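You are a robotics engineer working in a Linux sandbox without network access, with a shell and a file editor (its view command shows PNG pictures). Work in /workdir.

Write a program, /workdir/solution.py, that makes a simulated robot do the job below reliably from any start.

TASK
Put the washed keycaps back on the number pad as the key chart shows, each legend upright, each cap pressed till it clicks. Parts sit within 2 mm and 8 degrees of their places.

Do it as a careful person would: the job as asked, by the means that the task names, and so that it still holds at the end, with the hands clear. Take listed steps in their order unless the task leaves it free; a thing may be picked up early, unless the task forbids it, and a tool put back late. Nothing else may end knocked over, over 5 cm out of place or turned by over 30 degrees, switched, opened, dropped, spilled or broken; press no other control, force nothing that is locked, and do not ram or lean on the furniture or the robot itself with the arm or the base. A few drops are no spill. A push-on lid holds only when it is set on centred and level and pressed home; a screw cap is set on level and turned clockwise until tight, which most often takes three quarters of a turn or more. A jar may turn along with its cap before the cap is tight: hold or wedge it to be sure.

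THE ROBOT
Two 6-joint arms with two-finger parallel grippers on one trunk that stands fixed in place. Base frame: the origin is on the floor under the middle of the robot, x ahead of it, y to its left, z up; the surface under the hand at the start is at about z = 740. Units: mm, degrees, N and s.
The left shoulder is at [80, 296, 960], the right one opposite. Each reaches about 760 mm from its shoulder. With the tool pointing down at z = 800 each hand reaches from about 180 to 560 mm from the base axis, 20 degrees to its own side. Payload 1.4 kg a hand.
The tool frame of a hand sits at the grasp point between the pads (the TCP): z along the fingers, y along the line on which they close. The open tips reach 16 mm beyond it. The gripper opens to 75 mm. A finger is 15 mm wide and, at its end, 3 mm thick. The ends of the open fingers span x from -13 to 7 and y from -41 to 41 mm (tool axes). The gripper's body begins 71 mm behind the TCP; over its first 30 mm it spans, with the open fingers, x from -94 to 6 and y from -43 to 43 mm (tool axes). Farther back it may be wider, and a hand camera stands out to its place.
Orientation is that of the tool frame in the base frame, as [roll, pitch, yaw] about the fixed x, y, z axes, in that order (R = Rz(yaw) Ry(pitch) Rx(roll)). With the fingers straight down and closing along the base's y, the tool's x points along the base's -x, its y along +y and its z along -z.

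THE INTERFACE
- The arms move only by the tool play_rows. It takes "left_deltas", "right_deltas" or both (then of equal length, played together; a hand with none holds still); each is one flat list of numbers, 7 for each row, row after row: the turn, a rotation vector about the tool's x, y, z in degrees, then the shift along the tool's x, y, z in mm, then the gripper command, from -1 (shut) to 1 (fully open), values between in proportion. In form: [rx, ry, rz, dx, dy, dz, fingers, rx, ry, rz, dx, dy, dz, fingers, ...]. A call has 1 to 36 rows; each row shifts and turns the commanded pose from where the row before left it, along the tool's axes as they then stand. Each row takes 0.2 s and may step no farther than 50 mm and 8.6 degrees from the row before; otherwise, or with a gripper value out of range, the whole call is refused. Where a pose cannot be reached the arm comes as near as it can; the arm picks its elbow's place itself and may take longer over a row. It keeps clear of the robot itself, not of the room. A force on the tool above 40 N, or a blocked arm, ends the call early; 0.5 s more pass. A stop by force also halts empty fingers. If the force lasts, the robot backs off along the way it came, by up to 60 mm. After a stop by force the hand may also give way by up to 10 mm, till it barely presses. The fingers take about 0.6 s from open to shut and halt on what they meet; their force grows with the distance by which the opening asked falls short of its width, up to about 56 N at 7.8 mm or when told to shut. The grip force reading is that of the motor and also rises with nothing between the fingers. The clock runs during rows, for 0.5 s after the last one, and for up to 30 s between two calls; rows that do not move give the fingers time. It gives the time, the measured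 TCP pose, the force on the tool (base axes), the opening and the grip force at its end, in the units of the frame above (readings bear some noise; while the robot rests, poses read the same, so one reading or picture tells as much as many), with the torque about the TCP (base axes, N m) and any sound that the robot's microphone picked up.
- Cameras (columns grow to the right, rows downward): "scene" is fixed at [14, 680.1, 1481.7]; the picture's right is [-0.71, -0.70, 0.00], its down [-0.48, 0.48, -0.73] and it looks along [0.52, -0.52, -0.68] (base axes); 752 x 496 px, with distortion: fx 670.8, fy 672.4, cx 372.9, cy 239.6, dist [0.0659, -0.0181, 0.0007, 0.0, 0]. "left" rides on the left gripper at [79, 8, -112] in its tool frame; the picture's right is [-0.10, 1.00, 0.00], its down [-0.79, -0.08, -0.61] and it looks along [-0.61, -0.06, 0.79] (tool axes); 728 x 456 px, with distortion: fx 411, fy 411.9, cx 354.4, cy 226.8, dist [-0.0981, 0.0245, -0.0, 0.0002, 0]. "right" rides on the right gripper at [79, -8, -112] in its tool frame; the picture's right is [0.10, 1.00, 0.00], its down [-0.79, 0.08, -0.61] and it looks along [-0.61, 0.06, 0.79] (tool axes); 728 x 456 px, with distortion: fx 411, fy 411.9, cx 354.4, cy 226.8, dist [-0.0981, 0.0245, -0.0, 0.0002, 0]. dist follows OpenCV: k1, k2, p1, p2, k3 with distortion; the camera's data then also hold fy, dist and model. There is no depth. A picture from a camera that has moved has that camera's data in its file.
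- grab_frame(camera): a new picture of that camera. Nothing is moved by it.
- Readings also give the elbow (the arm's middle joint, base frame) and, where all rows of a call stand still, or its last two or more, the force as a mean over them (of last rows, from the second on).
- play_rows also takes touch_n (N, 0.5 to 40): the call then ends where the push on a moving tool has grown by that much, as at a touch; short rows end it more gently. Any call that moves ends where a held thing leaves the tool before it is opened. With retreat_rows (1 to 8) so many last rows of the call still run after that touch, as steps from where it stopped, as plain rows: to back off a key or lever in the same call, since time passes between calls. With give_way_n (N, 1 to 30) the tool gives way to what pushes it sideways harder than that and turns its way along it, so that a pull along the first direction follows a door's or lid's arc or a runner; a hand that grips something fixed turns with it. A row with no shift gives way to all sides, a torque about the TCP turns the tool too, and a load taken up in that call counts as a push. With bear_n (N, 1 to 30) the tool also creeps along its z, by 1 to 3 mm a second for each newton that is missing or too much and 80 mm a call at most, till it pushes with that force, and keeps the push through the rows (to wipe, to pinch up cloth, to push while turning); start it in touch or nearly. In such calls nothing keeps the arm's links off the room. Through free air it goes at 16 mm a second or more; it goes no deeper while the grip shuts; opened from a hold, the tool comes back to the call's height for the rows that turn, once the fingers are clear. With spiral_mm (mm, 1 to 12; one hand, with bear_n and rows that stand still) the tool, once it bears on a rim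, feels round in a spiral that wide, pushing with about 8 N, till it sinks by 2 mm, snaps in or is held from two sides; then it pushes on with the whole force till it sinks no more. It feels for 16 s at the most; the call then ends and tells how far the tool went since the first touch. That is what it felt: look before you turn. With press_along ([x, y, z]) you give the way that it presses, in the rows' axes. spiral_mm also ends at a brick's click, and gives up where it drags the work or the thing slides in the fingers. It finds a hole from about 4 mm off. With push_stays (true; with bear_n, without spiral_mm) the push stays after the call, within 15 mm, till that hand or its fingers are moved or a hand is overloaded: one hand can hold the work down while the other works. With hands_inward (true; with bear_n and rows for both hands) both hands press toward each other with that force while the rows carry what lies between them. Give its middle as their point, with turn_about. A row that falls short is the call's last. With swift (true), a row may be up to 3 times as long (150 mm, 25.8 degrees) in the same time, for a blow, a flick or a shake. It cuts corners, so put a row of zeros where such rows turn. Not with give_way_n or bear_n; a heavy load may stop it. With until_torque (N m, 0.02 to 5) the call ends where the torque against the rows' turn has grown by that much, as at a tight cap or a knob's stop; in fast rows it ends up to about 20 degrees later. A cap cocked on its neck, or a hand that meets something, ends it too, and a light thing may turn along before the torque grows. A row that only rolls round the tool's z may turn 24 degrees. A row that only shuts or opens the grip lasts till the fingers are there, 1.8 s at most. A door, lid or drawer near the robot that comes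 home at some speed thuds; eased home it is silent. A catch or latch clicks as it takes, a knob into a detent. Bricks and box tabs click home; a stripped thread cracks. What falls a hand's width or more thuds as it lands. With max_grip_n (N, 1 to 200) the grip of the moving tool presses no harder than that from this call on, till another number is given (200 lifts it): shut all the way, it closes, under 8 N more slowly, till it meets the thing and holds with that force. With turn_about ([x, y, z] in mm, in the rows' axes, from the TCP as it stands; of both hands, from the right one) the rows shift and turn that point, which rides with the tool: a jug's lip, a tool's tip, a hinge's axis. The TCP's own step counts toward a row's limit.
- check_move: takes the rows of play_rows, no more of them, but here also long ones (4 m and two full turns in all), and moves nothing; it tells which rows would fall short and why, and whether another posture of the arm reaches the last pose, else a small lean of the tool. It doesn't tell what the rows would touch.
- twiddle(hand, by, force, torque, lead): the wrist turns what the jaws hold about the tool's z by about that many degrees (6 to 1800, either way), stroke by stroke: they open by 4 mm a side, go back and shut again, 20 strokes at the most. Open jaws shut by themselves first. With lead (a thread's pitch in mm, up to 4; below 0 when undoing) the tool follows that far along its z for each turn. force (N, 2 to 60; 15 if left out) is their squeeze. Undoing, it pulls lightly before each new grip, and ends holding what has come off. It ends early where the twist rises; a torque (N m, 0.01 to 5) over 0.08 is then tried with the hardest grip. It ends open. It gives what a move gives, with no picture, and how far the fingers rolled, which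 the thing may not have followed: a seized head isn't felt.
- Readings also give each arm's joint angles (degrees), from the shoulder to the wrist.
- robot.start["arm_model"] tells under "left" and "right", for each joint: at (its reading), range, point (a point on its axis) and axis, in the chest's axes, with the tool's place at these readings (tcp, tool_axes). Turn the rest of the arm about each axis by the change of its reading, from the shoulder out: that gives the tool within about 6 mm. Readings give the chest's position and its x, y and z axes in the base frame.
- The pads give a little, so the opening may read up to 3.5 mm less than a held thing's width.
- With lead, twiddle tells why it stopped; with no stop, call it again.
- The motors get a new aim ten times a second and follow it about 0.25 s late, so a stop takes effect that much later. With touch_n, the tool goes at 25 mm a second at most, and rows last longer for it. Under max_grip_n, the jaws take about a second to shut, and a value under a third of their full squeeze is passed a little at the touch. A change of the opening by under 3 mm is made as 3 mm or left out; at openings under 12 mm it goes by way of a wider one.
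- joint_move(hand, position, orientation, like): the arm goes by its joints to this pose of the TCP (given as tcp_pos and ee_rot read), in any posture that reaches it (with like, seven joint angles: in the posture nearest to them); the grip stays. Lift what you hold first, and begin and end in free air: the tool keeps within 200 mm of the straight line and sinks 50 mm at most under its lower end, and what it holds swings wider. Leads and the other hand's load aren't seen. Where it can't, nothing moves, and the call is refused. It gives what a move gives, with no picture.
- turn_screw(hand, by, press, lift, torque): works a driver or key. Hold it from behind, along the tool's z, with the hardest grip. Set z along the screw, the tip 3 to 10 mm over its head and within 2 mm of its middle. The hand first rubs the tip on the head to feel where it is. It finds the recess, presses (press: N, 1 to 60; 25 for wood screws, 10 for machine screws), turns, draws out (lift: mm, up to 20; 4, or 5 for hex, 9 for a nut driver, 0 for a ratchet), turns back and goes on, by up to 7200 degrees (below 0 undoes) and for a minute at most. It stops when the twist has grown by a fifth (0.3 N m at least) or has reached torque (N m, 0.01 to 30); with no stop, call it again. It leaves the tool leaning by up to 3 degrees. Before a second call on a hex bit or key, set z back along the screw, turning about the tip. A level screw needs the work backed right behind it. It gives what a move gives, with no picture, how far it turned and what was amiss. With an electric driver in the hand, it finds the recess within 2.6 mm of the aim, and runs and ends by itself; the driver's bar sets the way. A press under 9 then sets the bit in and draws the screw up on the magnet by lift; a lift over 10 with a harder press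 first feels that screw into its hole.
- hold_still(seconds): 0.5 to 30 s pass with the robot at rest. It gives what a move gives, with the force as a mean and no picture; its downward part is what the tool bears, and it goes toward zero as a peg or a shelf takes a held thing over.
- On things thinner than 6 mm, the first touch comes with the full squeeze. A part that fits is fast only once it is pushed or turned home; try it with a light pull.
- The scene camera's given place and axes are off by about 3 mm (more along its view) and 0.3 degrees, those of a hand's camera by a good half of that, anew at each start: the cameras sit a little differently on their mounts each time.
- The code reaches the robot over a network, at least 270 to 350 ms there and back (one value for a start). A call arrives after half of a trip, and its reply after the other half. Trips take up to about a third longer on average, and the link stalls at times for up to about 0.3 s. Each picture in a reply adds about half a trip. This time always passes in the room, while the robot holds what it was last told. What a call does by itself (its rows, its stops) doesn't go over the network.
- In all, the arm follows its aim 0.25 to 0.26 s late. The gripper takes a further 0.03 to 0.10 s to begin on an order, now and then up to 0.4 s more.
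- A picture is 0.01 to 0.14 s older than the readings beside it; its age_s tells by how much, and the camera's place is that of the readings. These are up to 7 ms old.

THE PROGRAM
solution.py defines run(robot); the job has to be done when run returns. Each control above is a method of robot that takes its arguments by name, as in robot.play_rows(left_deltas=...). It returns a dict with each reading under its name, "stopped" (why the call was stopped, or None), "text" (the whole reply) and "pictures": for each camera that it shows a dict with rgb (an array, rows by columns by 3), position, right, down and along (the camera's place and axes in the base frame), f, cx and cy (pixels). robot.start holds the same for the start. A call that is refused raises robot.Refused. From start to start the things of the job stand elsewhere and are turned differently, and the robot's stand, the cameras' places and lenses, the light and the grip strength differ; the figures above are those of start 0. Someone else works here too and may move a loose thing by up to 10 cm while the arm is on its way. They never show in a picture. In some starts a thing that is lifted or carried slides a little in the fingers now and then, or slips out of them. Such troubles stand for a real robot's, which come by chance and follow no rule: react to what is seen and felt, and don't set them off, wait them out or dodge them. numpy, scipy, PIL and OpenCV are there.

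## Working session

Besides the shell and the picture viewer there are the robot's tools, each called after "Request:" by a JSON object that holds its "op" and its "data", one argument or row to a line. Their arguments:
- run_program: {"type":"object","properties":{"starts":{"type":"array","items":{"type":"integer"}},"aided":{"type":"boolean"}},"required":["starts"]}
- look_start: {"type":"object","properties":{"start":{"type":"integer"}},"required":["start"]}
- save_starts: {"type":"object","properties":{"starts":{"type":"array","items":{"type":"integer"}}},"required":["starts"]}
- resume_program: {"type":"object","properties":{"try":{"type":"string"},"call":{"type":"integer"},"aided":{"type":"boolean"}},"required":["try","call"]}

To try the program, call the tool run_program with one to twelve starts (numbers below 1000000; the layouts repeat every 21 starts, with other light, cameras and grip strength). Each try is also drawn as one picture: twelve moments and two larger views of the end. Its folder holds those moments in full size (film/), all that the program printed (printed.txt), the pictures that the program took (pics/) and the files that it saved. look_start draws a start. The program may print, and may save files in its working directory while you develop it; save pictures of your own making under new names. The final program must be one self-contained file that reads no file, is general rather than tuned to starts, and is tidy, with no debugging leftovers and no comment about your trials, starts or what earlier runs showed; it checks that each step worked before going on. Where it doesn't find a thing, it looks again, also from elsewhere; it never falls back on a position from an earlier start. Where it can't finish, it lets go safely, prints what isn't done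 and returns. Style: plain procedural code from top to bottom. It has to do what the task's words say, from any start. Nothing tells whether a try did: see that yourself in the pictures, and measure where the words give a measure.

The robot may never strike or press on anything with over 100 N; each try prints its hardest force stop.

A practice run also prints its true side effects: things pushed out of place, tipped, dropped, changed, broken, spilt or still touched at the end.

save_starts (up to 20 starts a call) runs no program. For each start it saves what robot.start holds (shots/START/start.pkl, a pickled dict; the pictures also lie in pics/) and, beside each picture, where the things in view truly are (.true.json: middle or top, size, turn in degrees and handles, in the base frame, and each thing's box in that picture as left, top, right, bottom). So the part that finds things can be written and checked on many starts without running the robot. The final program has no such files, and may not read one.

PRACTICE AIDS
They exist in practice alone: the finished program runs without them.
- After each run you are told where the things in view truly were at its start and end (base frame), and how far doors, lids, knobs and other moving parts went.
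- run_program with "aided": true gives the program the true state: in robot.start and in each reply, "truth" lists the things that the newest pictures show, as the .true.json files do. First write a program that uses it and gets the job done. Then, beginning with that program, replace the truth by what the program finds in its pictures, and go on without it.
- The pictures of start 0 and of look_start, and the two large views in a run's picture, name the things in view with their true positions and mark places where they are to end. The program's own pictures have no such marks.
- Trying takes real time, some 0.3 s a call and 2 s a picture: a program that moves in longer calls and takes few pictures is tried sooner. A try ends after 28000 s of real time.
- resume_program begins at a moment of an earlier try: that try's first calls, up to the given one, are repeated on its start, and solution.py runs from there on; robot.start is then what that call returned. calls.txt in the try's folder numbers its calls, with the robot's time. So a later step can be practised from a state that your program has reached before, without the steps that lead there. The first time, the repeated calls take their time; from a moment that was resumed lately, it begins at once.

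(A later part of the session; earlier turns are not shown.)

```bash
cd /workdir && cat src/e_legend.py src/f_world.py
```

```text
# ---------------------------------------------------------------- reading legends

# Each legend as pen strokes, in tenths of a millimetre to the right of and above the cap's middle.
STROKES = {
    "Num": "-49,-15 -49,18 -26,-15 -26,18 | -13,9 -12,-12 -5,-14 4,-13 4,9 "
           "| 18,-15 19,8 33,7 33,-15 | 33,7 47,8 49,-15",
    "/": "-7,-36 7,36",
    "*": "-2,15 -2,28 | -17,18 -2,15 12,18 | -11,2 -2,15 7,2",
    "-": "-28,15 30,15",
    "+": "-29,6 29,6 | 0,-23 0,35",
    ".": "0,-28 0,-30",
    "Enter": "-34,14 -51,14 -51,-13 -34,-13 | -51,1 -36,1 | -22,-14 -22,5 -6,5 -6,-14 | 7,12 7,-14 "
             "| 32,-12 20,-12 20,4 32,4 35,-3 20,-3 | 46,-13 46,6 51,7",
    "0": "0,33 13,28 19,10 19,-10 13,-28 0,-33 -13,-28 -19,-10 -19,10 -13,28 0,33",
    "1": "-15,24 3,33 3,-31 | -16,-31 21,-31",
    "2": "-19,21 -9,31 5,31 17,22 13,6 -14,-19 -21,-32 19,-32",
    "3": "-18,23 -9,32 10,31 19,19 9,1 -2,1 | 9,1 20,-16 14,-30 -7,-33 -20,-22",
    "4": "13,-32 13,32 5,29 -25,-17 22,-17",
    "5": "17,33 -15,33 -17,2 3,7 17,3 22,-16 12,-30 -6,-32 -19,-23",
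    "6": "16,25 2,33 -13,27 -20,6 -16,-25 -1,-33 16,-28 19,-8 11,3 -3,4 -20,-5 | -25,-50 25,-50",
    "7": "-19,32 22,32 0,-8 -6,-33",
    "8": "0,2 13,7 19,21 9,33 -9,33 -19,21 -13,7 0,2 15,-4 21,-19 11,-32 -11,-32 -21,-19 -15,-4 0,2",
    "9": "-19,-24 -6,-32 12,-27 20,-2 14,27 0,34 -17,29 -21,9 -11,-4 8,-3 19,8 | -25,-50 25,-50"}
KEYS = list(CHART)
SAME_BOTH_WAYS = ("0", "/")
UNLIKELY = 40.0


def drawn_legend(key):
    """A key's legend at four pixels to the millimetre."""
    ink = np.zeros((720, 720), np.uint8)
    for stroke in STROKES[key].split("|"):
        points = np.array([point.split(",") for point in stroke.split()], int) * (4, -4) + 360
        cv2.polylines(ink, [points], False, 255, 30 if key in ("Num", "Enter", "*") else 46)
    ink = cv2.resize(ink, (72, 72), interpolation=cv2.INTER_AREA).astype(np.float32)
    return (ink + ink[::-1, ::-1]) / 2 if key in SAME_BOTH_WAYS else ink


LEGENDS = {key: drawn_legend(key) for key in KEYS}
SHIFTS = np.dstack(np.meshgrid(*[np.arange(-12, 13)] * 2, indexing="ij"))


def top_face(picture, T, kind):
    """The ink on the top of the cap at T without its shading, how the camera blurs it, and how much it can tell."""
    steps = (23.5 - np.arange(48)) / 4
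    points = apply(T, np.dstack([*np.meshgrid(steps, steps, indexing="ij"), np.full((48, 48), LEGEND_Z)]))
    grey = sampled(picture, picture["rgb"].mean(2), points)
    ink, shading = -np.log(grey + 5) if colour_of(kind) == LIGHT else grey, norm(T[:3, 3]) / 30
    pixels = project(picture, points)
    spread = np.c_[pixels[25, 24] - pixels[24, 24], pixels[24, 25] - pixels[24, 24]]
    blur = np.exp(-0.5 * np.square(SHIFTS[4:-4, 4:-4] @ spread.T / 0.8).sum(2)).astype(np.float32)
    return SimpleNamespace(ink=ink - cv2.GaussianBlur(ink, (0, 0), shading), shading=shading, blur=blur,
                           worth=min(abs(np.linalg.det(spread)) * 150, 60))


def likeness(face, key, quarter):
    """How well a face matches a legend turned by so many quarters, at each of the shifts."""
    legend = cv2.filter2D(np.rot90(LEGENDS[key], quarter), -1, face.blur)
    legend -= cv2.GaussianBlur(legend, (0, 0), face.shading)
    return np.maximum(cv2.matchTemplate(legend, face.ink, cv2.TM_CCOEFF_NORMED), 0)


def legend_shift(face, key, quarter=0, least=0.68):
    """How far from its place on the face the legend appears, ahead and aside; very far if it does not."""
    match = cv2.resize(likeness(face, key, quarter), None, fx=15, fy=15, interpolation=cv2.INTER_LANCZOS4)
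    place = (np.array(divmod(match.argmax(), len(match))) - len(match) // 2) / 60
    S.match = match.max(), place  #DEV
    return place if match.max() > least else np.full(2, 99.0)


def read_legend(face, kind):
    """For each key and quarter turn: how unlikely it is that the face shows that legend. None if it shows none."""
    doubt = np.full((len(KEYS), 4), np.inf)
    for i, key in enumerate(KEYS):
        for quarter in range(4):
            if colour_of(key) == colour_of(kind) and (np.roll(extra_size(key), quarter) == extra_size(kind)).all():
                doubt[i, quarter] = (face.worth * np.log(1.02 - likeness(face, key, quarter) ** 2)
                                     + 0.35 * np.square(SHIFTS).sum(2)).min()
    i, quarter = divmod(doubt.argmin(), 4)
    return np.minimum(doubt - doubt.min(), UNLIKELY) if norm(legend_shift(face, KEYS[i], quarter)) < 1.5 else None


# ---------------------------------------------------------------- keeping track of the things

CELL = 2.5
MAP = np.dstack(np.meshgrid(np.arange(50, 950, CELL), np.arange(-600, 750, CELL), TABLE_Z, indexing="ij"))
COARSE = MAP[::6, ::6]
PAD_MAP = np.dstack(np.meshgrid(np.arange(-80, 90, 0.5), np.arange(-70, 70, 0.5), 26, indexing="ij"))


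def in_view(picture, points, hidden=None):
    """The share of these points, given in the camera's frame, that the picture shows."""
    shown = np.ones(picture["rgb"].shape[:2]) if hidden is None else ~hidden
    return sampled(picture, shown, points.reshape(1, -1, 3)).mean()


def see_pad(hand, picture, front):
    """Fit the pad where it is expected or, failing that, wherever it is. Gives its pose in the camera's frame."""
    model, T = pad_model(S.seated), inv(camera_pose(hand)) @ pad_pose()
    least = 0.66 - 0.009 * len(S.seated) - 0.05 * (S.mislaid is not None)
    good = lambda seen: seen.share > least and seen.count > 150
    if S.pad_found:
        shown = in_view(picture, apply(T, [seat(key)[:3, 3] for key in KEYS]), outline_mask(picture, joined(front)[0]))
        if shown < 0.3 or T[2, 3] > 420:
            return None
        seen = fit(picture, slid(picture, T, model, front, 30), model, front, (3, 3, 3, 8, 8, 8))
        print("      pad %.2f %d shown %.1f" % (seen.share, seen.count, shown), difference(camera_pose(hand) @ seen.T, pad_pose()))  #DEV
        if good(seen):
            S.doubt[PAD_STATE, PAD_STATE] += np.diag(np.square([0.3, 0.3, 0.15]))
            learn(hand, seen, on_pad=True)
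            return seen.T
        if seen.share > 0.45 or seen.points < 300 or not is_steep(T):
            return None
        S.pad_found = False
    seen = search_pad(hand, picture, front)
    print("      search %.2f %d" % (seen.share, seen.count), six(camera_pose(hand) @ seen.T))  #DEV
    if not good(seen):
        return None
    T = camera_pose(hand) @ seen.T
    S.state[PAD_STATE], S.pad_found = (T[0, 3], T[1, 3], yaw_of(T)), True
    S.doubt[PAD_STATE, PAD_STATE] += np.diag(np.square([50, 50, 20]))
    learn(hand, seen, on_pad=True)
    return seen.T


def add_reading(cap, picture, T, hidden):
    """Read the legend of a cap that stands at T in the camera's frame, if its top is in plain view."""
    face = apply(T, [(x, y, CAP_HEIGHT) for x in (-5, 0, 5) for y in (-5, 0, 5)])
    doubt = read_legend(top_face(picture, T, cap.kind), cap.kind) if in_view(picture, face, hidden) > 0.99 else None
    if doubt is not None:
        total = np.minimum(cap.doubt, 0.75 * UNLIKELY) + doubt
        cap.doubt, cap.read = total - total.min(), True


def model_of(cap, T):
    return placed(T, cap_model(cap.kind, cap.roll))


def gap(A, B):
    return norm((A - B)[:2, 3])


def forget(cap):
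    S.caps = [other for other in S.caps if other is not cap]


def is_listed(cap):
    return any(other is cap for other in S.caps)


def lose(cap, T):
    """Forget a cap, and mark the mat around T for a new search."""
    print("   LOSE", cap.key, cap.roll, T[:3, 3])  #DEV
    forget(cap)
    if cap.read or cap.roll:
        S.unknown[norm(COARSE[..., :2] - T[:2, 3], axis=2) < 130] = 3


def is_steep(T):
    """Does the camera look down steeply on what stands at T in its frame?"""
    return -T[:3, 2] @ T[:3, 3] > 0.65 * norm(T[:3, 3])


def is_on_pad(T):
    return S.pad_found and (abs(apply(inv(pad_pose()), T[:3, 3])[:2] - (5, 0)) < (64, 48)).all()


def new_cap(kind, roll, T):
    doubt = np.array([[10.0 * (colour_of(key) != colour_of(kind))] * 4 for key in KEYS])
    return SimpleNamespace(kind=kind, roll=roll, T=T, doubt=doubt, key=None, seen=None,
                           read=False, steep=False, distance=np.inf)


def note_cap(hand, picture, seen, cap, hidden):
    """Enter a fitted cap in the list of loose caps; cap is the entry that it is thought to belong to."""
    T, distance = camera_pose(hand) @ seen.T, norm(seen.T[:3, 3]) + (0 if seen.whole else 300)
    twist = lambda: wrap(yaw_of(T) - yaw_of(cap.T), symmetry(cap.kind, cap.roll))
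    if cap is not None and ((seen.kind, seen.roll) != (cap.kind, cap.roll) or abs(twist()) > 20):
        if distance > max(cap.distance, 220):
            return
        forget(cap)
    if not is_listed(cap):
        cap = new_cap(seen.kind, seen.roll, T)
        S.caps.append(cap)
    yaw = yaw_of(cap.T) + twist()
    if distance < cap.distance + 60 or distance < 220:
        cap.T, cap.distance = flat(*T[:2, 3], yaw), distance
    cap.seen, cap.steep = seen.T @ flat(0, 0, yaw - yaw_of(T), 0), cap.steep or distance < 260 and is_steep(seen.T)
    if seen.share > 0.6 and not cap.roll:
        add_reading(cap, picture, cap.seen, hidden)


def follow_cap(picture, to_camera, cap, front):
    """Fit a listed cap where it is expected, if that is near and in view."""
    T, model = to_camera @ cap.T, cap_model(cap.kind, cap.roll)
    if T[2, 3] > 250 or in_view(picture, apply(T, model[0])) < 0.7:
        return None
    others = front + [model_of(other, to_camera @ other.T) for other in S.caps
                      if other is not cap and norm(other.T - cap.T) < 60]
    seen = fit_cap(picture, slid(picture, T, model, others, 18), cap.kind, cap.roll, others, (1.5, 1.5, 6, 4, 4, 4))
    seen.whole, seen.cap = True, cap
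    trusted = cap.read or cap.roll and not is_steep(T)
    least = 0.4 if cap.roll and cap.steep else 0.6 if trusted else 0.85
    return seen if seen.count > 25 and seen.share > least else None


def see_caps(hand, picture, front):
    """Follow the listed caps, find those that are new in the picture, and drop entries that are bare or double."""
    to_camera, hidden = inv(camera_pose(hand)), outline_mask(picture, joined(front)[0])
    followed = []
    for cap in sorted(S.caps, key=lambda cap: (not cap.read, cap.distance)):
        cap.seen, seen = None, follow_cap(picture, to_camera, cap, front)
        if seen is not None and any(norm((seen.T - other.T)[:3, 3]) < 13 for other in followed):
            forget(cap)
        elif seen is not None:
            followed.append(seen)
    found = find_caps(hand, picture, front + [model_of(seen, seen.T) for seen in followed])
    for seen in followed + found:
        if seen.whole and seen.share > 0.75 and not seen.roll:
            learn(hand, seen)
    for seen in followed:
        note_cap(hand, picture, seen, seen.cap, hidden)
    to_camera = inv(camera_pose(hand))
    for seen in found:
        T = camera_pose(hand) @ seen.T
        near = [cap for cap in S.caps if gap(cap.T, T) < (22 if cap.seen is None else 13)]
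        if all(cap.seen is None for cap in near) and not is_on_pad(T):
            note_cap(hand, picture, seen, min(near, key=lambda cap: gap(cap.T, T), default=None), hidden)
    bare, around = ~picture["things"] & ~hidden, block((0, 0), 7, 4, 0, CAP_HEIGHT)
    for cap in [cap for cap in S.caps if cap.seen is None]:
        doubled = any(other.seen is not None and gap(cap.T, other.T) < 32 and other.distance < cap.distance + 60
                      for other in S.caps)
        if doubled or in_view(picture, apply(to_camera @ cap.T, around), ~bare) > 0.95:
            lose(cap, cap.T)
    points = apply(to_camera, MAP)
    S.bare |= (sampled(picture, bare, points) > 0.99) & (points[..., 2] < 600)


def felt_height(hand, cap):
    """How high on its tapered sides the fingers hold the cap, by how far they have closed."""
    extra = extra_size(cap.kind)[abs(cap.grip[:2, 1]).argmax()]
    return (17.95 + 2 * extra - S.reading[hand + "_width"] - 0.016 * S.reading[hand + "_finger_force"]) / 0.4


def squared(grip):
    """The grip after the shut fingers have centred the cap and turned its sides parallel to their faces."""
    twist = np.degrees(np.arctan2(-grip[0, 1], grip[1, 1]))
    R, tip = turn((0, 0, -wrap(twist, 90))) @ grip[:3, :3], apply(grip, TIP)
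    tip[abs(R[:2, 1]).argmax()] = 0
    return frame(R, tip - R @ TIP)


def see_held(hand, picture, cap, others):
    """Check by its legend that the held cap has not moved; if it has, or is newly gripped, measure how it is held."""
    i, quarter = divmod(cap.doubt.argmin(), 4)
    mark = lambda T: legend_shift(top_face(picture, T, cap.kind), KEYS[i], quarter, 0.3)
    cap.seen = T = inv(cap.grip @ S.mount[hand])
    if cap.roll or cap.mark is not None and norm(mark(T) - cap.mark) < 0.6:
        print("      held", S.match, "w", S.reading[hand + "_width"])  #DEV
        return
    print("      moved?", mark(T), S.match[0], cap.mark, "tip", apply(cap.grip, TIP), "felt %.1f" % felt_height(hand, cap))  #DEV
    spread = (2.5, 2.5, 2.5, 1.2, 1.2, 1.2) if cap.mark is None else (6, 6, 6, 2, 2, 2)
    seen = fit_cap(picture, slid(picture, T, cap_model(cap.kind), others, 15), cap.kind, UPRIGHT, others, spread)
    slope = -seen.T[:3, 2] @ seen.T[:3, 3] / norm(seen.T[:3, 3])
    excess = felt_height(hand, cap) - apply(inv(S.mount[hand] @ seen.T), TIP)[2]
    grip = squared(inv(S.mount[hand] @ farther(seen.T, excess * slope / (slope ** 2 + 0.18))))
    cap.seen = inv(grip @ S.mount[hand])
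    print("      REFIT %.2f %d" % (seen.share, seen.count), "turn", six(cap.grip @ S.mount[hand] @ cap.seen)[:3], "tip", apply(inv(S.mount[hand] @ cap.seen), TIP), "excess %.1f" % excess, mark(cap.seen), S.match[0])  #DEV
    if seen.share > 0.55 and abs(excess) < 2.2 and norm(mark(cap.seen)) < 2.1:
        cap.grip, cap.mark = grip, mark(cap.seen)
    else:
        cap.seen = None


def note_way_up(cap):
    """Two legends differ from their half turn only by lying a hair to the left, which shows between the fingers."""
    if cap.key in SAME_BOTH_WAYS and cap.mark is not None:
        doubt, closing = cap.doubt[KEYS.index(cap.key)], cap.grip[:2, 1]
        left = turn((0, 0, 90 * doubt.argmin()))[:2, 1]
        doubt[doubt.argmin() - 2] += 300 * np.clip(left @ closing * (cap.mark @ closing), -0.15, 0.15)
        print("  WAY UP", cap.key, cap.mark, closing, doubt)  #DEV


def look(hand):
    """Take a picture and bring all that is known up to date."""
    picture = snapshot(hand)
    if S.reading[hand + "_width"] > 70:
        calibrate(hand, picture)
    front = [own_gripper(hand)]
    held = [] if S.held is None else [model_of(S.held, inv(S.held.grip @ S.mount[hand]))]
    S.pad_seen = see_pad(hand, picture, front + held)
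    if S.pad_found:
        T = inv(camera_pose(hand)) @ pad_pose() if S.pad_seen is None else S.pad_seen
        front.append(placed(T, pad_model(S.seated)))
    if held:
        see_held(hand, picture, S.held, front)
    see_caps(hand, picture, front + held)
    name_caps()
    return picture


def name_caps():
    """Give each loose upright cap the key that fits best with all the legends read."""
    for cap in S.caps:
        cap.key = None
    caps = [cap for cap in S.caps if not cap.roll and (cap.read or cap.distance < 420)]
    keys = [key for key in KEYS if key not in S.seated and (S.held is None or key != S.held.key)]
    if caps and keys:
        doubts = [[cap.doubt[KEYS.index(key)].min() + cap.distance / 200 + 3 * (not cap.read) for key in keys]
                  for cap in caps]
        for i, j in zip(*linear_sum_assignment(doubts)):
            caps[i].key = keys[j]


def stem_shows(picture, key):
    points = apply(S.pad_seen @ seat(key), [[(x, y, 0) for x in (-1, 0, 1) for y in (-1, 0, 1)]])
    red, green, blue = sampled(picture, picture["rgb"], points).mean((0, 1))
    return red > 1.5 * green and blue > 0.7 * green


def sits_on_stem(picture, key):
    """Does the key's legend stand upright in its place on the pad?"""
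    face = top_face(picture, S.pad_seen @ seat(key), key)
    return norm(legend_shift(face, key, least=0.55)) < 2 and not stem_shows(picture, key)


def pad_from_above(hand, picture):
    """The picture of the pad as if taken from straight above, and where it shows neither the hand nor a listed cap."""
    points = apply(S.pad_seen, PAD_MAP)
    known = [own_gripper(hand)] + [model_of(cap, cap.seen) for cap in S.caps if cap.seen is not None]
    return SimpleNamespace(hand=hand, rgb=sampled(picture, picture["rgb"], points),
                           shown=sampled(picture, ~outline_mask(picture, joined(known)[0], 4), points) > 0.99,
                           things=sampled(picture, picture["things"], points) > 0.5)


def stray_points(now, before):
    """Points on whatever has come to lie on the pad between two pictures of it; None if nothing has."""
    change = norm(cv2.GaussianBlur(now.rgb - before.rgb, (0, 0), 1.5), axis=2)
    mask = ((change > 15) & now.shown & before.shown & now.things).astype(np.uint8)
    for operation, size in ((cv2.MORPH_OPEN, 3), (cv2.MORPH_CLOSE, 13), (cv2.MORPH_OPEN, 15)):
        mask = cv2.morphologyEx(mask, operation, cv2.getStructuringElement(cv2.MORPH_ELLIPSE, (size, size)))
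    labels = cv2.connectedComponents(mask)[1]
    areas = np.bincount(labels.ravel(), mask.ravel()) / 4
    print("  stray area", areas.max())  #DEV
    if not 100 < areas.max() < 2000:
        return None
    points, camera = PAD_MAP[labels == areas.argmax()], inv(S.pad_seen)[:3, 3]
    heights = height_map(placed(pad_pose(), pad_model(S.seated))[0])[tuple(cells(apply(pad_pose(), points)).T)]
    level = np.percentile(heights, 80) + 6
    return apply(pad_pose(), camera + (points - camera) * (level - camera[2]) / (points[0, 2] - camera[2]))


def upright_turns(cap):
    """The turns about its own axis after which the cap's frame may point to the top of its legend."""
    doubt = np.zeros(4) if cap.key is None else cap.doubt[KEYS.index(cap.key)]
    return [90 * quarter for quarter in np.argsort(doubt) if doubt[quarter] < doubt.min() + 6]


def is_sure(cap):
    """Have the readings settled both which key the cap is and which way up?"""
    others = [cap.doubt[i].min() for i, key in enumerate(KEYS) if key != cap.key and key not in S.seated]
    turns = upright_turns(cap)
    return (cap.doubt[KEYS.index(cap.key)].min() + 12 < min(others, default=UNLIKELY)
            and (len(turns) == 1 or cap.key in SAME_BOTH_WAYS))
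```

```bash
cd /workdir && cat src/g_plan.py
```

```text
# ---------------------------------------------------------------- planning

JOINT_LOW = np.array([-100, -60, 28, -82, 25, -112])
JOINT_HIGH = np.array([100, 112, 165, 82, 155, 112])
TRUNK_X = 205
GRIP_HEIGHT, LOW_GRIP, FINGER_WIDTH = 9.0, 6.0, 11.7
WALL = 1000


def cells(points):
    return np.clip(((points[..., :2] - MAP[0, 0, :2]) / CELL).round().astype(int), 0, np.array(MAP.shape[:2]) - 1)


def height_map(solids):
    heights = np.zeros(MAP.shape[:2], np.float32)
    for solid in sorted(solids, key=lambda solid: solid[:, 2].max()):
        outline = cv2.convexHull(cells(solid)[:, ::-1].astype(np.int32))
        cv2.fillConvexPoly(heights, outline, solid[:, 2].max() - TABLE_Z)
    return heights


def obstacles(margin, without=None):
    """A map of how high things stand on the table. Wide areas at the back where no mat was seen count as walls."""
    pad = pad_pose()
    unseen = ~S.bare & (MAP[..., 0] > 600) & (norm(MAP - pad[:3, 3], axis=2) > 80)
    walls = cv2.morphologyEx(unseen.astype(np.uint8), cv2.MORPH_OPEN, np.ones((25, 25), np.uint8))
    solids = [model_of(cap, cap.T)[0][0] for cap in S.caps if cap is not without]
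    solids += [apply(pad, block((5, 0), (63, 47), (63, 47), 0, PLATE_Z)),
               apply(pad, block((0, 0), (48, 38), (48, 38), 0, SEAT_Z + CAP_HEIGHT))]
    disc = lambda radius: cv2.getStructuringElement(cv2.MORPH_ELLIPSE, (2 * round(radius / CELL) + 1,) * 2)
    return cv2.dilate(height_map(solids), disc(margin)), cv2.dilate(walls, disc(12))


def along_edges(solids):
    solids = np.asarray(solids)
    parts = np.linspace(0, 1, 6)[:, None, None, None]
    return (solids[:, EDGES[:, 0]] * parts + solids[:, EDGES[:, 1]] * (1 - parts)).reshape(-1, 3)


@cache
def hand_points(hand, opening):
    """Points on the fingers, the gripper's body, the wrist and the camera, in the tool frame."""
    return along_edges([*gripper_model(opening)[0][:4], block((-44, 0), (50, 48), (50, 48), -101, -62),
                        block((-44, 0), 36, 36, -190, -101), apply(pose(MOUNT[hand]), block((0, 0), 23, 23, -25, 2))])


def clearance(points, room):
    """How far the lowest of these points stays above what is under it. The wall at the back leans away."""
    heights, walls = room
    above = points[:, 2] - TABLE_Z
    if walls[tuple(cells(points - np.outer(above, (0.25, 0, 0))).T)].any():
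        return -WALL
    return (above - heights[tuple(cells(points).T)]).min()


def strain(hand, T):
    """How awkward the arm's posture is with the tool at T; infinite where it cannot get there."""
    q = inverse(hand, T)
    if (q > JOINT_LOW - 15).all() and (q < JOINT_HIGH + 15).all():
        q = joints_for(hand, T)
    if (q < JOINT_LOW).any() or (q > JOINT_HIGH).any() or (forward(hand, q)[0] @ S.mount[hand])[0, 3] < TRUNK_X:
        return np.inf
    return np.square([q[5] / 90, (q[4] - 90) / 45, max(55 - q[2], 0) / 12, max(abs(q[3]) - 60, 0) / 20]).sum()


def wide_opening(cap, turned):
    return round(np.ptp(model_of(cap, flat(0, 0, -turned))[0][..., 1]) + 17)


def heel(tilt):
    """How far the fingers' other corners lie below their tips when the tool leans inwards."""
    return FINGER_WIDTH * np.sin(np.radians(max(-tilt, 0)))


def new_grasp(hand, turned, tilt, cost=0, ahead=0, direct=False, release=None):
    """A direct grasp holds the cap high, to seat it; others hold it low, to move it or roll it by a change of tilt."""
    low = ahead - 6 * (1 - tilt / 45), LOW_GRIP + heel(tilt)
    grip = flat(0, 0, turned, 0) @ grip_pose(tilt, *((0, GRIP_HEIGHT) if direct else low))
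    return SimpleNamespace(hand=hand, turned=turned, tilt=tilt, cost=cost, grip=grip, direct=direct, release=release)


def seating_grasps(key, turns=(0,)):
    """The grasps with which a cap can be set on this key's stem, easiest first."""
    found = []
    for hand, tilt in product(HANDS, (20, 24, 28, 32, 36)):
        cost = strain(hand, pad_pose() @ seat(key) @ grip_pose(tilt, 0, GRIP_HEIGHT)) + abs(tilt - 28) / 10
        found += [new_grasp(hand, turned, tilt, cost, direct=True) for turned in turns if cost < np.inf]
    return sorted(found, key=lambda grasp: grasp.cost)


def rolling_grasps(cap, hand):
    """Groups of grasps by which a tipped cap can be rolled a quarter turn towards standing upright."""
    forwards, backwards = ((45, -28), (41, -30), (36, -35)), ((-28, 45), (-24, 46), (-18, 48))
    ways = [(0, forwards), (180, backwards)]
    if cap.roll == ON_TOP:
        ways = product(range(0, 360, symmetry(cap.kind, cap.roll)), (forwards, backwards))
    return [[new_grasp(hand, turned, tilt, i / 2, release=release) for i, (tilt, release) in enumerate(tilts)]
            for turned, tilts in ways]


def moving_grasps(skews, aheads, hand):
    """Groups of grasps by which a cap can be moved; one that stands askew is turned as the fingers close."""
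    return [[new_grasp(hand, turned + skew, tilt, 3 + abs(tilt - 22) / 15 + abs(skew) / 10 + abs(ahead) / 4, ahead)
             for tilt, skew, ahead in product((-20, -8, 4, 12, 20, 28, 35, 41, 45, 48), skews, aheads)]
            for turned in (0, 90, 180, 270)]


def easiest(cap, T, room, grasps):
    """The easiest of these grasps by which the cap, standing at T, can be taken. Those tried before count less."""
    best = None
    for grasp in grasps:
        tried = S.tries[cap.key, grasp.hand, grasp.turned, grasp.tilt]
        cost = grasp.cost + strain(grasp.hand, T @ grasp.grip) + 1.5 * tried
        if cost < (np.inf if best is None else best.cost):
            sight = np.linspace(TIP, MOUNT[grasp.hand][3:], 20)
            points = np.r_[hand_points(grasp.hand, wide_opening(cap, grasp.turned)), sight]
            if clearance(apply(T @ grasp.grip, points), room) > 4:
                best = SimpleNamespace(**dict(vars(grasp), cost=cost))
    return best


def rolled(cap, grip, tilt):
    """The tool's pose over the place on which it sets the cap down, if it changes to this tilt."""
    if tilt is None:
        return grip
    T = grip_pose(tilt, 0, 0)
    corners = model_of(cap, T @ inv(grip))[0][0]
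    return shift(*-corners[:, :2].mean(0), max(-corners[:, 2].min(), heel(tilt) + 2)) @ T


def set_down_place(cap, hand, grip, room, release):
    """The cost and the pose of a free place for a cap held with this grip, from which it can best be taken next."""
    seating = seating_grasps(cap.key, upright_turns(cap)) if cap.key else []
    grip, then = rolled(cap, grip, release), seating[0] if seating else new_grasp(hand, 0, 45)
    free = cv2.distanceTransform((room[0] == 0).astype(np.uint8), cv2.DIST_L2, 3) * CELL * S.bare
    options = []
    for spot in np.array(list(product(range(270, 500, 30), range(-120, 440, 30))), float):
        wide = free[tuple(cells(spot))] - extra_size(cap.kind).max()
        cost = (norm(spot - cap.T[:2, 3]) + norm(spot - pad_pose()[:2, 3])) / 200 + max(35 - wide, 0) / 8
        for T in (flat(*spot, yaw) for yaw in range(0, 360, 20) if wide > 20):
            q = inverse(hand, T @ grip)
            if (q > JOINT_LOW + 5).all() and (q < JOINT_HIGH - 5).all():
                after = inverse(then.hand, T @ then.grip)
                beyond = np.maximum(JOINT_LOW + 10 - after, after - JOINT_HIGH + 10).max()
                options.append((cost + (q[5] / 90) ** 2 + (after[5] / 90) ** 2 + (10 if beyond > 0 else 0)
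                                + (max(60 - min(q[2], after[2]), 0) / 12) ** 2, T))
    best = np.inf, None
    for cost, T in sorted(options, key=lambda option: option[0])[:200]:
        if cost > best[0]:
            break
        if strain(hand, T @ grip) < np.inf and clearance(apply(T @ grip, hand_points(hand, 54)), room) > 1:
            best = min(best, (cost + (0 if easiest(cap, T, room, [then]) else 10), T), key=lambda option: option[0])
    return best


def best_grasp(cap):
    """The grasp that takes the cap straight to its stem or, failing that, to a better place or way up on the mat."""
    room = obstacles(4, cap)
    best = easiest(cap, cap.T, room, seating_grasps(cap.key, upright_turns(cap)) if cap.key else [])
    if best is not None and best.cost < 6:
        return best
    stages = [partial(rolling_grasps, cap)] if cap.roll else []
    stages += [partial(moving_grasps, [0], [0]), partial(moving_grasps, (0, 14, -14, 28, -28), (0, 4, -3))]
    for stage in stages:
        for grasp in (easiest(cap, cap.T, room, group) for hand in HANDS for group in stage(hand)):
            if grasp is not None:
                grasp.cost += set_down_place(cap, grasp.hand, squared(grasp.grip), room, grasp.release)[0]
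                best = grasp if grasp.cost < (np.inf if best is None else best.cost) else best
        if best is not None:
            return best
    return None


def heading_to(hand, place):
    x, y = place[:2] - arm_base(hand)[:2]
    return np.degrees(np.arctan2(y, x))


def best_rake(cap):
    """For a cap too far out to be gripped: a hand, and a pose of its shut fingers on the cap's far edge."""
    room, options = obstacles(4, cap), []
    tilts = (30, 40, 50, 55, 60, 63)
    for hand, skew, side, tilt, beyond in product(HANDS, (0, 20, -20), (90, -90), tilts, (20, 16, 12, 8, 4)):
        along = flat(*cap.T[:2, 3], heading_to(hand, cap.T[:3, 3]) + skew)
        R = turn((0, 180 - tilt, 0)) @ turn((0, 0, side))
        T, way = along @ frame(R, (beyond, 0, 11) - R @ (0, 0, TIP[2])), -45 * along[:3, 0]
        cost = strain(hand, T) + tilt / 30 + abs(skew) / 20 + (20 - beyond) * 0.7
        if cost < np.inf and cap.T[0, 3] > 400:
            lane = np.r_[apply(T, hand_points(hand, 0)), apply(along, [(0, y, 4) for y in (-9, 0, 9)])]
            sight = np.linspace(apply(along, (0, 0, 4)), apply(T, MOUNT[hand][3:]) + (0, 0, 40), 20)
            if clearance(np.vstack([sight] + [lane + way * part for part in np.linspace(0, 1, 5)]), room) > 2:
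                options.append(SimpleNamespace(cost=cost, hand=hand, T=T, way=way))
    return min(options, key=lambda option: option.cost, default=None)


def best_pinch(points):
    """A grasp of the thing that covers these points on the pad, with the fingertips just over the stems and keys."""
    heights = cv2.dilate(height_map(placed(pad_pose(), pad_model(S.seated))[0]), np.ones((3, 3), np.uint8))
    room, options = (np.maximum(heights, 3), obstacles(4)[1]), []
    for hand, yaw, tilt in product(HANDS, range(0, 360, 15), (8, 20)):
        along = flat(*points[:, :2].mean(0), yaw)
        T, width = along @ grip_pose(tilt, -5, 0), min(np.ptp(points @ along[:3, 1]), 60)
        opening = min(round(width) + 22, 70)
        floor = -min(clearance(apply(T, hand_points(hand, w)), room) for w in range(opening, int(width) - 12, -5))
        T = shift(0, 0, floor + 1.5) @ T
        cost = strain(hand, T) + floor / 2 + width / 2 + tilt / 10 + 3 * S.tries[hand, yaw // 45]
        options.append(SimpleNamespace(cost=cost, hand=hand, yaw=yaw, tilt=tilt, T=T, opening=opening))
    return min((option for option in options if option.cost < 100), key=lambda option: option.cost, default=None)


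def close_view(place, hands=HANDS):
    """A hand and a pose from which its camera sees a place on the table closely and steeply."""
    options = []
    for hand, tilt in product(hands, (8, -8, 20, 32)):
        T = flat(*place[:2], heading_to(hand, place)) @ grip_pose(tilt, -25 - 2.5 * (tilt - 8), 70)
        if clearance(apply(T, hand_points(hand, 75)), obstacles(4)) > 0:
            options.append((strain(hand, T) / 3 + abs(tilt - 8) / 6 + (hand in S.parked), hand, T))
    return min([(np.inf, None, None)] + options, key=lambda option: option[0])[1:]


def way_to(hand, T):
    """Joint angles that lead to a pose over all obstacles, drawing the hand in where the wall is near."""
    ends, (heights, walls) = [S.joints[hand], joints_for(hand, T)], obstacles(14)
    room = np.maximum(heights, CAP_HEIGHT), walls
    points = hand_points(hand, round(S.opening[hand] or S.reading[hand + "_width"]))
    if S.held is not None:
        points = np.r_[points, along_edges(model_of(S.held, inv(S.held.grip))[0])]
    for radius in (np.inf, 540, 470, 400):
        stops = list(ends)
        for q in ends:
            tool = pose_at(hand, q)
            out = (tool[:3, 3] - arm_base(hand)) * (1, 1, 0)
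            if norm(out) > radius:
                stops.insert(-1, joints_for(hand, shift(*out * (radius / norm(out) - 1)) @ tool))
        path = stops[:1]
        for start, end in zip(stops, stops[1:]):
            path += eased(start, end, int((abs(end - start) / (4, 4, 5, 5, 6, 7)).max()) + 2)
        gaps = np.array([clearance(apply(pose_at(hand, q), points), room) for q in path])
        if gaps[1:-1].min() > -WALL:
            break
    lifts = maximum_filter1d(np.where(gaps > -WALL, np.maximum(12 - gaps, 0), 0), 5)
    path = [q + (0, lift / forward(hand, q)[1][5, 1], 0, 0, 0, 0) for q, lift in zip(path, lifts)]
    return path + ends[1:]


def go(hand, T):
    renew_aim(hand)
    S.trim, path = np.zeros(6), way_to(hand, T)
    play(hand, path)
    print("      went", S.read[hand][:3, 3] - forward(hand, path[-1])[0][:3, 3], S.joints[hand] - path[-1])  #DEV


def travel(hand, T, opening=None):
    """Bring a hand to a pose, with the other one out of the way."""
    for other in set(HANDS) - {hand} - S.parked:
        park(other)
    if opening is not None:
        S.opening[hand] = opening
    go(hand, T)


def over_table(hand, heading, radius, tilt, height):
    return flat(*arm_base(hand)[:2], heading) @ shift(radius, 0, 0) @ grip_pose(tilt, 0, height)


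def park(hand):
    go(hand, over_table(hand, 35 if hand == "left" else -35, 280, 0, 200))
    S.parked.add(hand)
```

```bash
cd /workdir && cat src/h_act.py src/i_run.py
```

```text
# ---------------------------------------------------------------- searching the table

def search_area():
    radius = np.min([norm((COARSE - arm_base(hand))[..., :2], axis=2) for hand in HANDS], axis=0)
    return 1.0 * ((radius < 760) & (COARSE[..., 0] > 220) & (abs(COARSE[..., 1] - 80) < 500))


def survey_views():
    """Poses from which to look over the table, and how well each shows each part of it."""
    views = []
    for hand in HANDS:
        picture, mount = S.robot.start["pictures"][hand], pose(MOUNT[hand])
        shown = ~outline_mask(picture, apply(inv(mount), gripper_model(75)[0]), 15)
        shown = np.pad(shown[20:-20, 20:-20], 20)
        for inward in range(-24, 41, 8):
            for radius, tilt in ((280, -15), (400, -5), (485, 14), (500, 28)):
                T = over_table(hand, -inward if hand == "left" else inward, radius, tilt, 115)
                points = apply(inv(T @ mount), COARSE)
                sharpness = np.clip((470 - norm(points, axis=2)) / 200, 0, 1)
                views.append(SimpleNamespace(hand=hand, T=T, shows=sampled(picture, shown, points) * sharpness))
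    return views


def views_in_reach():
    return [view for view in S.views if strain(view.hand, view.T) < np.inf]


def look_from(view):
    travel(view.hand, view.T, 75)
    look(view.hand)
    S.unknown *= 1 - 0.85 * view.shows


def look_at(hand, place):
    """Look from where this hand sees a place on the table best."""
    near = norm(COARSE[..., :2] - place, axis=2) < 90
    look_from(max((view for view in views_in_reach() if view.hand == hand), key=lambda view: view.shows[near].sum()))


def explore():
    """Look where most is still unknown; False if no view would show much."""
    def worth(view):
        return (view.shows * S.unknown).sum() * (0.6 if view.hand in S.parked else 1)

    view = max(views_in_reach(), key=lambda view: worth(view) / (800 + norm((view.T - S.read[view.hand])[:3, 3])))
    print("EXPLORE", view.hand, view.T[:3, 3], "worth %.0f" % worth(view), "caps", len(S.caps))  #DEV
    if worth(view) < 12:
        return False
    look_from(view)
    return True


def find_pad():
    """Look for the pad: first where it was last seen, or else in the middle of the table."""
    place = pad_pose()[:2, 3] if S.state[PAD_STATE].any() else COARSE[S.unknown > 0][:, :2].mean(0)
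    look_at("left", place)
    S.unknown[norm(COARSE[..., :2] - place, axis=2) < 200] += 0 if S.pad_found else 1
    while not S.pad_found and explore():
        pass


def look_closely(place, hands=HANDS):
    hand, T = close_view(place, hands)
    if hand is None:
        return None
    travel(hand, T, 75)
    return look(hand)


def view_pad(hand):
    """Look at the whole pad from above. Gives the picture if the pad was found in it."""
    picture = look_closely(pad_pose()[:3, 3], [hand])
    return None if S.pad_seen is None else picture


def find_caps_missing():
    while sum(cap.distance < 450 for cap in S.caps) < len(KEYS) - len(S.seated) and explore():
        pass


def survey():
    """Find the pad with both hands' cameras, and note how it looks."""
    find_pad()
    for hand in ("left", "right") if S.pad_found else ():
        picture = view_pad(hand)
        if picture is not None and S.pad_before is None:
            S.pad_before = pad_from_above(hand, picture)


# ---------------------------------------------------------------- handling a cap

def holding(hand):
    """Is the cap still between the fingers? If not, lift them clear and have it looked for."""
    if S.held is not None and (S.reading[hand + "_width"] < 9 or "left the tool" in S.reading["text"]):
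        print("   DROPPED", S.held.key, true_of_key(S.held.key))  #DEV
        S.held.T = tool_pose(hand) @ shift(*TIP)
        S.mislaid, S.held = S.held, None
        lose(S.mislaid, S.mislaid.T)
        rise(hand, 25)
    return S.held is not None


def hover_over(cap, grasp):
    """Look at a cap from just above until it is clear how to take it. Gives that grasp."""
    for _ in range(3):
        print("  hover", cap.key, grasp.hand, grasp.turned, grasp.tilt, "cost %.1f" % grasp.cost, cap.T[:2, 3], "yaw %.0f" % yaw_of(cap.T), cap.roll, grasp.release)  #DEV
        S.tries[cap.key, grasp.hand, grasp.turned, grasp.tilt] += 1
        travel(grasp.hand, shift(0, 0, 32) @ cap.T @ grasp.grip, wide_opening(cap, grasp.turned))
        key, turns = cap.key, set(upright_turns(cap))
        look(grasp.hand)
        if is_listed(cap) and cap.seen is None and not cap.roll:
            lose(cap, cap.T)
        if not is_listed(cap) or cap.key != key:
            return None
        if turns == set(upright_turns(cap)) and easiest(cap, cap.T, obstacles(3, cap), [grasp]):
            return grasp
        grasp = best_grasp(cap)
        if grasp is None:
            break
    return None


def is_held_high(cap):
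    """Is the cap held level and so high on its sides that the fingers will fit between the keys?"""
    ahead, aside, height = apply(cap.grip, TIP)
    return cap.seen is not None and 7.8 < height < 10.2 and abs(ahead + aside) < 3 and abs(cap.grip[2, 1]) < 0.1


def pick(cap, grasp):
    """Take a cap from the mat, checking in pictures where the fingers stand and then how they hold it."""
    hand, along, lift, excess = grasp.hand, flat(0, 0, grasp.turned, 0), 0, 0
    opening, aim = wide_opening(cap, grasp.turned), apply(inv(along) @ grasp.grip, TIP)
    tolerance = (1.3, 1.5, 0.6) if grasp.direct else (1.6, 1.8, 1.1)
    for attempt in range(7):
        reach(hand, shift(0, 0, lift - excess) @ cap.T @ grasp.grip, 9, tolerance)
        look(hand)
        if cap.roll and cap.seen is None:
            cap.seen = inv(camera_pose(hand)) @ cap.T
        if not is_listed(cap) or cap.seen is None:
            break
        lift = np.clip((camera_pose(hand) @ cap.seen)[2, 3] - TABLE_Z, -4, 4)
        tip = apply(inv(S.mount[hand] @ cap.seen @ along), TIP)
        twist = wrap(yaw_of(inv(cap.T @ along) @ tool_pose(hand)) - 180)
        print("  at cap", tip - aim, "twist %.1f lift %.1f" % (twist, lift))  #DEV
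        miss = np.r_[tip - aim + (0, 0, excess), twist] / ((2, 2.2, 0.9, 4) if grasp.direct else (2.5, 2.7, 1.9, 5))
        if abs(miss).max() > 1 + 0.1 * attempt:
            continue
        send(hand, [0], max_grip_n=FIRM)
        if S.reading[hand + "_width"] > 9:
            R = (inv(cap.T @ along) @ tool_pose(hand))[:3, :3]
            cap.grip, cap.mark = squared(along @ frame(R, tip - R @ TIP)), None
            print("  GRIP h %.1f felt %.1f" % (tip[2], felt_height(hand, cap)), S.reading[hand + "_finger_force"])  #DEV
            see_held(hand, snapshot(hand), cap, [own_gripper(hand)])
            note_way_up(cap)
            if attempt > 4 or cap.roll or (is_held_high(cap) if grasp.direct else felt_height(hand, cap) < 10):
                forget(cap)
                S.held = cap
                break
            excess = np.clip(0.7 * (felt_height(hand, cap) - tip[2]), -1.5, 1.5)
        send(hand, [opening])
    rise(hand, 22)
    if cap.roll and is_listed(cap):
        lose(cap, cap.T)
    return holding(hand)


def let_go(hand, opening):
    send(hand, [min(opening, 75)])
    S.held, S.opening[hand] = None, S.reading[hand + "_width"]
    rise(hand, 30)


def set_down(hand, release=None):
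    """Stand the held cap on a free place of the mat, turned for the next grasp; with a new tilt, roll it over."""
    cap = S.held
    for _ in range(3):
        place = set_down_place(cap, hand, cap.grip, obstacles(4), release)[1]
        if place is None:
            place, release = cap.T, None
        print("  set down", cap.key, hand, place[:2, 3], "yaw %.0f" % yaw_of(place), release)  #DEV
        travel(hand, shift(0, 0, 22) @ place @ rolled(cap, cap.grip, release))
        if not holding(hand):
            return
        look(hand)
        if all(norm((other.T - place)[:2, 3]) > 30 for other in S.caps):
            break
    lower(hand, place @ rolled(cap, cap.grip, release), 6)
    if not holding(hand):
        return
    ease_off(hand)
    let_go(hand, S.reading[hand + "_width"] + 22)
    if cap.roll:
        lose(cap, place)
        look_closely(place[:3, 3])
    else:
        cap.T, cap.distance = place, 200
        S.caps.append(cap)


def rake(cap, way):
    """Draw a cap that is too far out to be gripped nearer, pressing lightly on it with the shut fingers."""
    for height in (45, 30):
        print("  RAKE", cap.key, way.hand, "cost %.1f" % way.cost, cap.T[:2, 3], apply(way.T, TIP), way.T[:3, 2], true_of_key(cap.key))  #DEV
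        travel(way.hand, shift(0, 0, height) @ way.T, 0)
        look(way.hand)
        hand, way = way.hand, best_rake(cap) if is_listed(cap) else None
        if way is None or way.hand != hand:
            return
    reach(hand, shift(0, 0, 14) @ way.T, 10, (2, 2, 4))
    lower(hand, way.T, 6)
    steps = [way.way * part - (0, 0, min(8 + 50 * part, 18)) for part in np.linspace(0.06, 1, 13)]
    play(hand, [joints_for(hand, shift(*step) @ way.T) for step in steps])
    rise(hand, 35)
    lose(cap, cap.T)
    look_closely(cap.T[:3, 3] + way.way)


# ---------------------------------------------------------------- seating a cap

def is_due(key):
    """Each row is filled from the right, because between two seated caps the opening fingers would jam."""
    return all(other in S.seated or S.tries[other] >= MOST_TRIES for other, (row, column) in CHART.items()
               if column < CHART[key][1] and abs(row - CHART[key][0]) < 1)


def can_seat(hand):
    """If the held cap is known for sure and held so that this hand can seat it, turn its frame upright."""
    cap = S.held
    if not (cap.key and is_due(cap.key) and is_held_high(cap) and is_sure(cap) and S.pad_found):
        return False
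    for turned in upright_turns(cap):
        grip = flat(0, 0, -turned, 0) @ cap.grip
        if abs(wrap(yaw_of(grip) - 180)) < 20 and strain(hand, pad_pose() @ seat(cap.key) @ grip) < np.inf:
            cap.grip, cap.doubt = grip, np.roll(cap.doubt, -turned // 90, axis=1)
            cap.T, cap.mark = cap.T @ flat(0, 0, turned, 0), turn((0, 0, -turned))[:2, :2] @ cap.mark
            return True
    return False


def off_seat(hand):
    """How the held cap is turned and shifted from its seat in the last picture."""
    off = six(inv(S.held.grip @ S.mount[hand] @ S.pad_seen @ seat(S.held.key)))
    print("  off seat", off, "F", S.reading[hand + "_force"], true_of_key(S.held.key))  #DEV
    return off


def sees_pad(hand, pressing=False):
    """Look, and tell whether the pad was found. A pressing arm bends, so nothing is learnt about it then."""
    known = S.state, S.doubt.copy()
    look(hand)
    if pressing:
        S.state, S.doubt = known
    return S.pad_seen is not None


def takes_stem(key, off):
    """Under a light push, has the cap sunk as deep as only its socket allows? Distance is hard to see."""
    ray = inv(S.pad_seen @ seat(key))[:3, 3]
    ray, miss = ray / norm(ray), off[3:] + (0, 0, 2.0)
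    return abs(miss @ ray) < 3 and norm(np.cross(miss, ray)) < 1.3


def click(hand):
    """Press harder and harder until a click is heard."""
    for force in (14, 20, 27):
        if not S.clicked and not S.reading["stopped"]:
            push(hand, force)
            print("  pushed", force, S.clicked)  #DEV


def seat_cap(hand):
    """Set the held cap on its stem and press it till it clicks.

    If it misses, the next descent allows for that. It stays in the hand if it may have been twisted by a neighbour."""
    cap, aim, lead = S.held, np.array([-0.2, 0]), np.array([-0.7, 0])
    above = lambda place, height: pad_pose() @ shift(*place, height) @ seat(cap.key) @ cap.grip
    travel(hand, above(aim, 25))
    mishap(hand)  #DEV
    if holding(hand):
        look(hand)
    S.clicked = False
    for attempt in range(7):
        if not holding(hand) or not can_seat(hand):
            return
        reach(hand, above(aim, 16), 7, (0.8, 0.7, 2))
        off = off_seat(hand) if holding(hand) and sees_pad(hand) else None
        if (off is None or not is_held_high(cap) or norm(off[3:5] - aim) > 1.1 + 0.12 * attempt
                or norm(off[:3]) > 4 + 0.3 * attempt):
            continue
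        lower(hand, above(lead, 0), 7, FIRM)
        off = off_seat(hand) if not S.clicked and holding(hand) and sees_pad(hand, pressing=True) else None
        on_stem = off is not None and takes_stem(cap.key, off)
        if on_stem and SKIP_CLICK:  #DEV
            ease_off(hand); let_go(hand, max(S.reading[hand + "_width"], 13) + 3.3)  #DEV
            cap.T, S.mislaid = pad_pose(), cap; S.tries["mislaid"] = 0  #DEV
            return  #DEV
        if on_stem:
            click(hand)
        ease_off(hand)
        if on_stem or S.clicked:
            let_go(hand, max(S.reading[hand + "_width"], 13) + 3.3)
            cap.T, S.mislaid = pad_pose(), None if S.clicked else cap
            return confirm(hand, cap) if S.clicked else None
        print("  NOT SEATED")  #DEV
        if holding(hand):
            rise(hand, 24)
        if off is None or off[5] > 4:
            return
        lead = lead - np.clip(0.35 * off[3:5], -0.8, 0.8)


def confirm(hand, cap):
    """Check from above that a pressed cap stands on its stem, and note how the pad looks with it."""
    S.seated.add(cap.key)
    S.silent = S.silent - {cap.key} if S.clicked else S.silent | {cap.key}
    picture = view_pad(hand)
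    print("  SEATED", cap.key, picture is not None and sits_on_stem(picture, cap.key), "clicked", S.clicked, S.match, true_of_key(cap.key))  #DEV
    if picture is None:
        S.pad_before = None
    elif sits_on_stem(picture, cap.key) or S.clicked and not stem_shows(picture, cap.key):
        S.pad_before = pad_from_above(hand, picture)
    else:
        S.seated.remove(cap.key)
        S.mislaid = cap


def press_from_above(cap):
    """Click a cap that sits loosely on its stem, with the shut fingers. Off its middle they would only tilt it."""
    grasp, lead, S.clicked = seating_grasps(cap.key)[0], np.array([-1.2, 0]), False
    hand, pressing = grasp.hand, grip_pose(grasp.tilt, 0, CAP_HEIGHT)
    above = lambda height: pad_pose() @ shift(*lead, height) @ seat(cap.key) @ pressing
    travel(hand, above(22), 0)
    for attempt in range(6):
        for _ in range(2):
            look(hand)
            reach(hand, above(9), 7, (1, 1, 2))
        lower(hand, above(0), 7)
        if sees_pad(hand, pressing=True):
            miss = apply(inv(S.mount[hand] @ S.pad_seen @ seat(cap.key)), TIP)[:2]
            print("  tip at", miss, lead, true_of_key(cap.key))  #DEV
            lead = lead - np.clip(0.6 * miss, -2, 2)
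            if norm(miss) < 1.8 + 0.2 * attempt:
                click(hand)
        ease_off(hand)
        rise(hand, 20)
        if S.clicked:
            break
    print("  PRESSED", cap.key, S.clicked, attempt)  #DEV
    confirm(hand, cap)


def lift_off(cap, pinch):
    """Take a stray cap off the pad and lay it on the mat."""
    hand = pinch.hand
    print("  PINCH", hand, pinch.yaw, pinch.tilt, pinch.opening, apply(pinch.T, TIP), true_of_key(cap.key))  #DEV
    S.tries[hand, pinch.yaw // 45] += 1
    on_pad = inv(pad_pose()) @ pinch.T
    travel(hand, shift(0, 0, 22) @ pinch.T, pinch.opening)
    look(hand)
    reach(hand, pad_pose() @ on_pad, 20, (2, 2, 0.8))
    send(hand, [0] * 4, max_grip_n=GENTLE)
    S.held = new_cap(cap.kind, ON_SIDE, pad_pose())
    S.held.grip, S.held.mark = grip_pose(pinch.tilt, -5, 14), None
    if holding(hand):
        rise(hand, 25)
    if holding(hand):
        set_down(hand)


def recover():
    """Deal with a cap that left the hand unseated: on its stem, elsewhere on the pad, or on the mat."""
    hand = S.pad_before.hand if S.pad_before else "left"
    picture = view_pad(hand)
    cap, S.mislaid = S.mislaid, None
    S.tries["mislaid"] += 1
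    for key in keys_to_do() if picture else ():
        if sits_on_stem(picture, key):
            cap.key = key
            return press_from_above(cap)
    points = stray_points(pad_from_above(hand, picture), S.pad_before) if picture and S.pad_before else None
    pinch = None if points is None else best_pinch(points)
    if pinch is not None:
        return lift_off(cap, pinch)
    lose(cap, cap.T)
    look_closely(cap.T[:3, 3])


# ---------------------------------------------------------------- the job

ORDER = (None, "-", "*", "/", "Num", "+", "9", "8", "7", "6", "5", "4", "Enter", "3", "2", "1", ".", "0")
MOST_TRIES = 16


def handle(cap, grasp):
    """Take a cap and seat it; if it cannot be seated yet, stand it on a better place."""
    print("CAP", cap.key, "time %.0f" % S.reading["time_s"], true_of_key(cap.key))  #DEV
    grasp = hover_over(cap, grasp)
    if grasp is not None and pick(cap, grasp) and can_seat(grasp.hand):
        seat_cap(grasp.hand)
    if S.held is not None:
        set_down(grasp.hand, grasp.release)


def move_next_cap():
    """Do the next thing that brings a cap nearer to its stem, tipped caps first. False if nothing can be done."""
    name_caps()
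    caps = [cap for cap in S.caps if (cap.key or cap.roll) and S.tries[cap.key] < MOST_TRIES * (1 if cap.key else 3)]
    blocked = []
    for cap in sorted(caps, key=lambda cap: ORDER.index(cap.key)):
        if cap.key and not is_due(cap.key) and all(gap(cap.T, other.T) > 60 for other in blocked):
            continue
        key, grasp = cap.key, best_grasp(cap) if cap.steep or not cap.roll else None
        if grasp is not None:
            handle(cap, grasp)
        elif not cap.steep:
            print("  closer look for", cap.key, cap.roll, cap.T[:2, 3])  #DEV
            look_closely(cap.T[:3, 3])
            cap.steep = True
        elif (way := best_rake(cap)) is not None:
            rake(cap, way)
        else:
            print("  no grasp for", cap.key, cap.roll, cap.T[:2, 3])  #DEV
            blocked.append(cap)
            continue
        S.tries[key] += 1
        return True
    return False


def keys_to_do():
    return [key for key in KEYS if key not in S.seated and S.tries[key] < MOST_TRIES]


def work():
    """Seat the caps one by one. When none can be taken, search pad and table anew; at last do without those missing."""
    searches = 0
    while keys_to_do():
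        checkpoint()  #DEV
        if len(S.seated) >= STOP_AFTER:  #DEV
            break  #DEV
        if not S.pad_found:
            find_pad()
        if S.pad_found and S.mislaid is not None and S.tries["mislaid"] < 25:
            recover()
            continue
        find_caps_missing()
        if S.pad_found and move_next_cap() or explore():
            continue
        searches += 1
        if searches < 3:
            S.unknown, S.mislaid = search_area(), new_cap(keys_to_do()[0], UPRIGHT, pad_pose())
        else:
            S.tries.update({key: MOST_TRIES for key in keys_to_do() if is_due(key)})



def inspect_pad():
    """Check each legend on the finished pad, with the other hand's camera too if need be. Bare stems are done again."""
    S.doubtful = set(S.seated)
    for hand in sorted(HANDS, key=lambda hand: hand in S.parked):
        picture = view_pad(hand) if S.doubtful else None
        if picture is not None:
            S.doubtful = {key for key in S.doubtful if not sits_on_stem(picture, key)}
            S.seated -= {key for key in S.doubtful if stem_shows(picture, key)}


def clear_hands():
    """Put down what is still held, and take both hands away."""
    for hand in set(HANDS) - S.parked:
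        renew_aim(hand)
        if holding(hand):
            set_down(hand)
        elif S.opening[hand] == 0:
            let_go(hand, S.reading[hand + "_width"] + 4)
        park(hand)


def run(robot):
    begin(robot)
    for hand in HANDS:
        calibrate(hand, developed(robot.start["pictures"][hand]))
    for _ in range(3):
        try:
            survey()
            work()
            inspect_pad()
        except Exception as error:
            print("Interrupted:", repr(error))
            print(__import__("traceback").format_exc())  #DEV
            S.fresh = dict.fromkeys(HANDS, 0)
        clear_hands()
        if not keys_to_do():
            break
    print(f"{len(S.seated)} of {len(KEYS)} caps are on their stems.")
    for note, keys in (("Not put back:", set(KEYS) - S.seated), ("Pressed, but no click heard:", S.silent & S.seated),
                       ("Legend not made out at the end:", S.doubtful & S.seated)):
        if keys:
            print(note, *sorted(keys))
```

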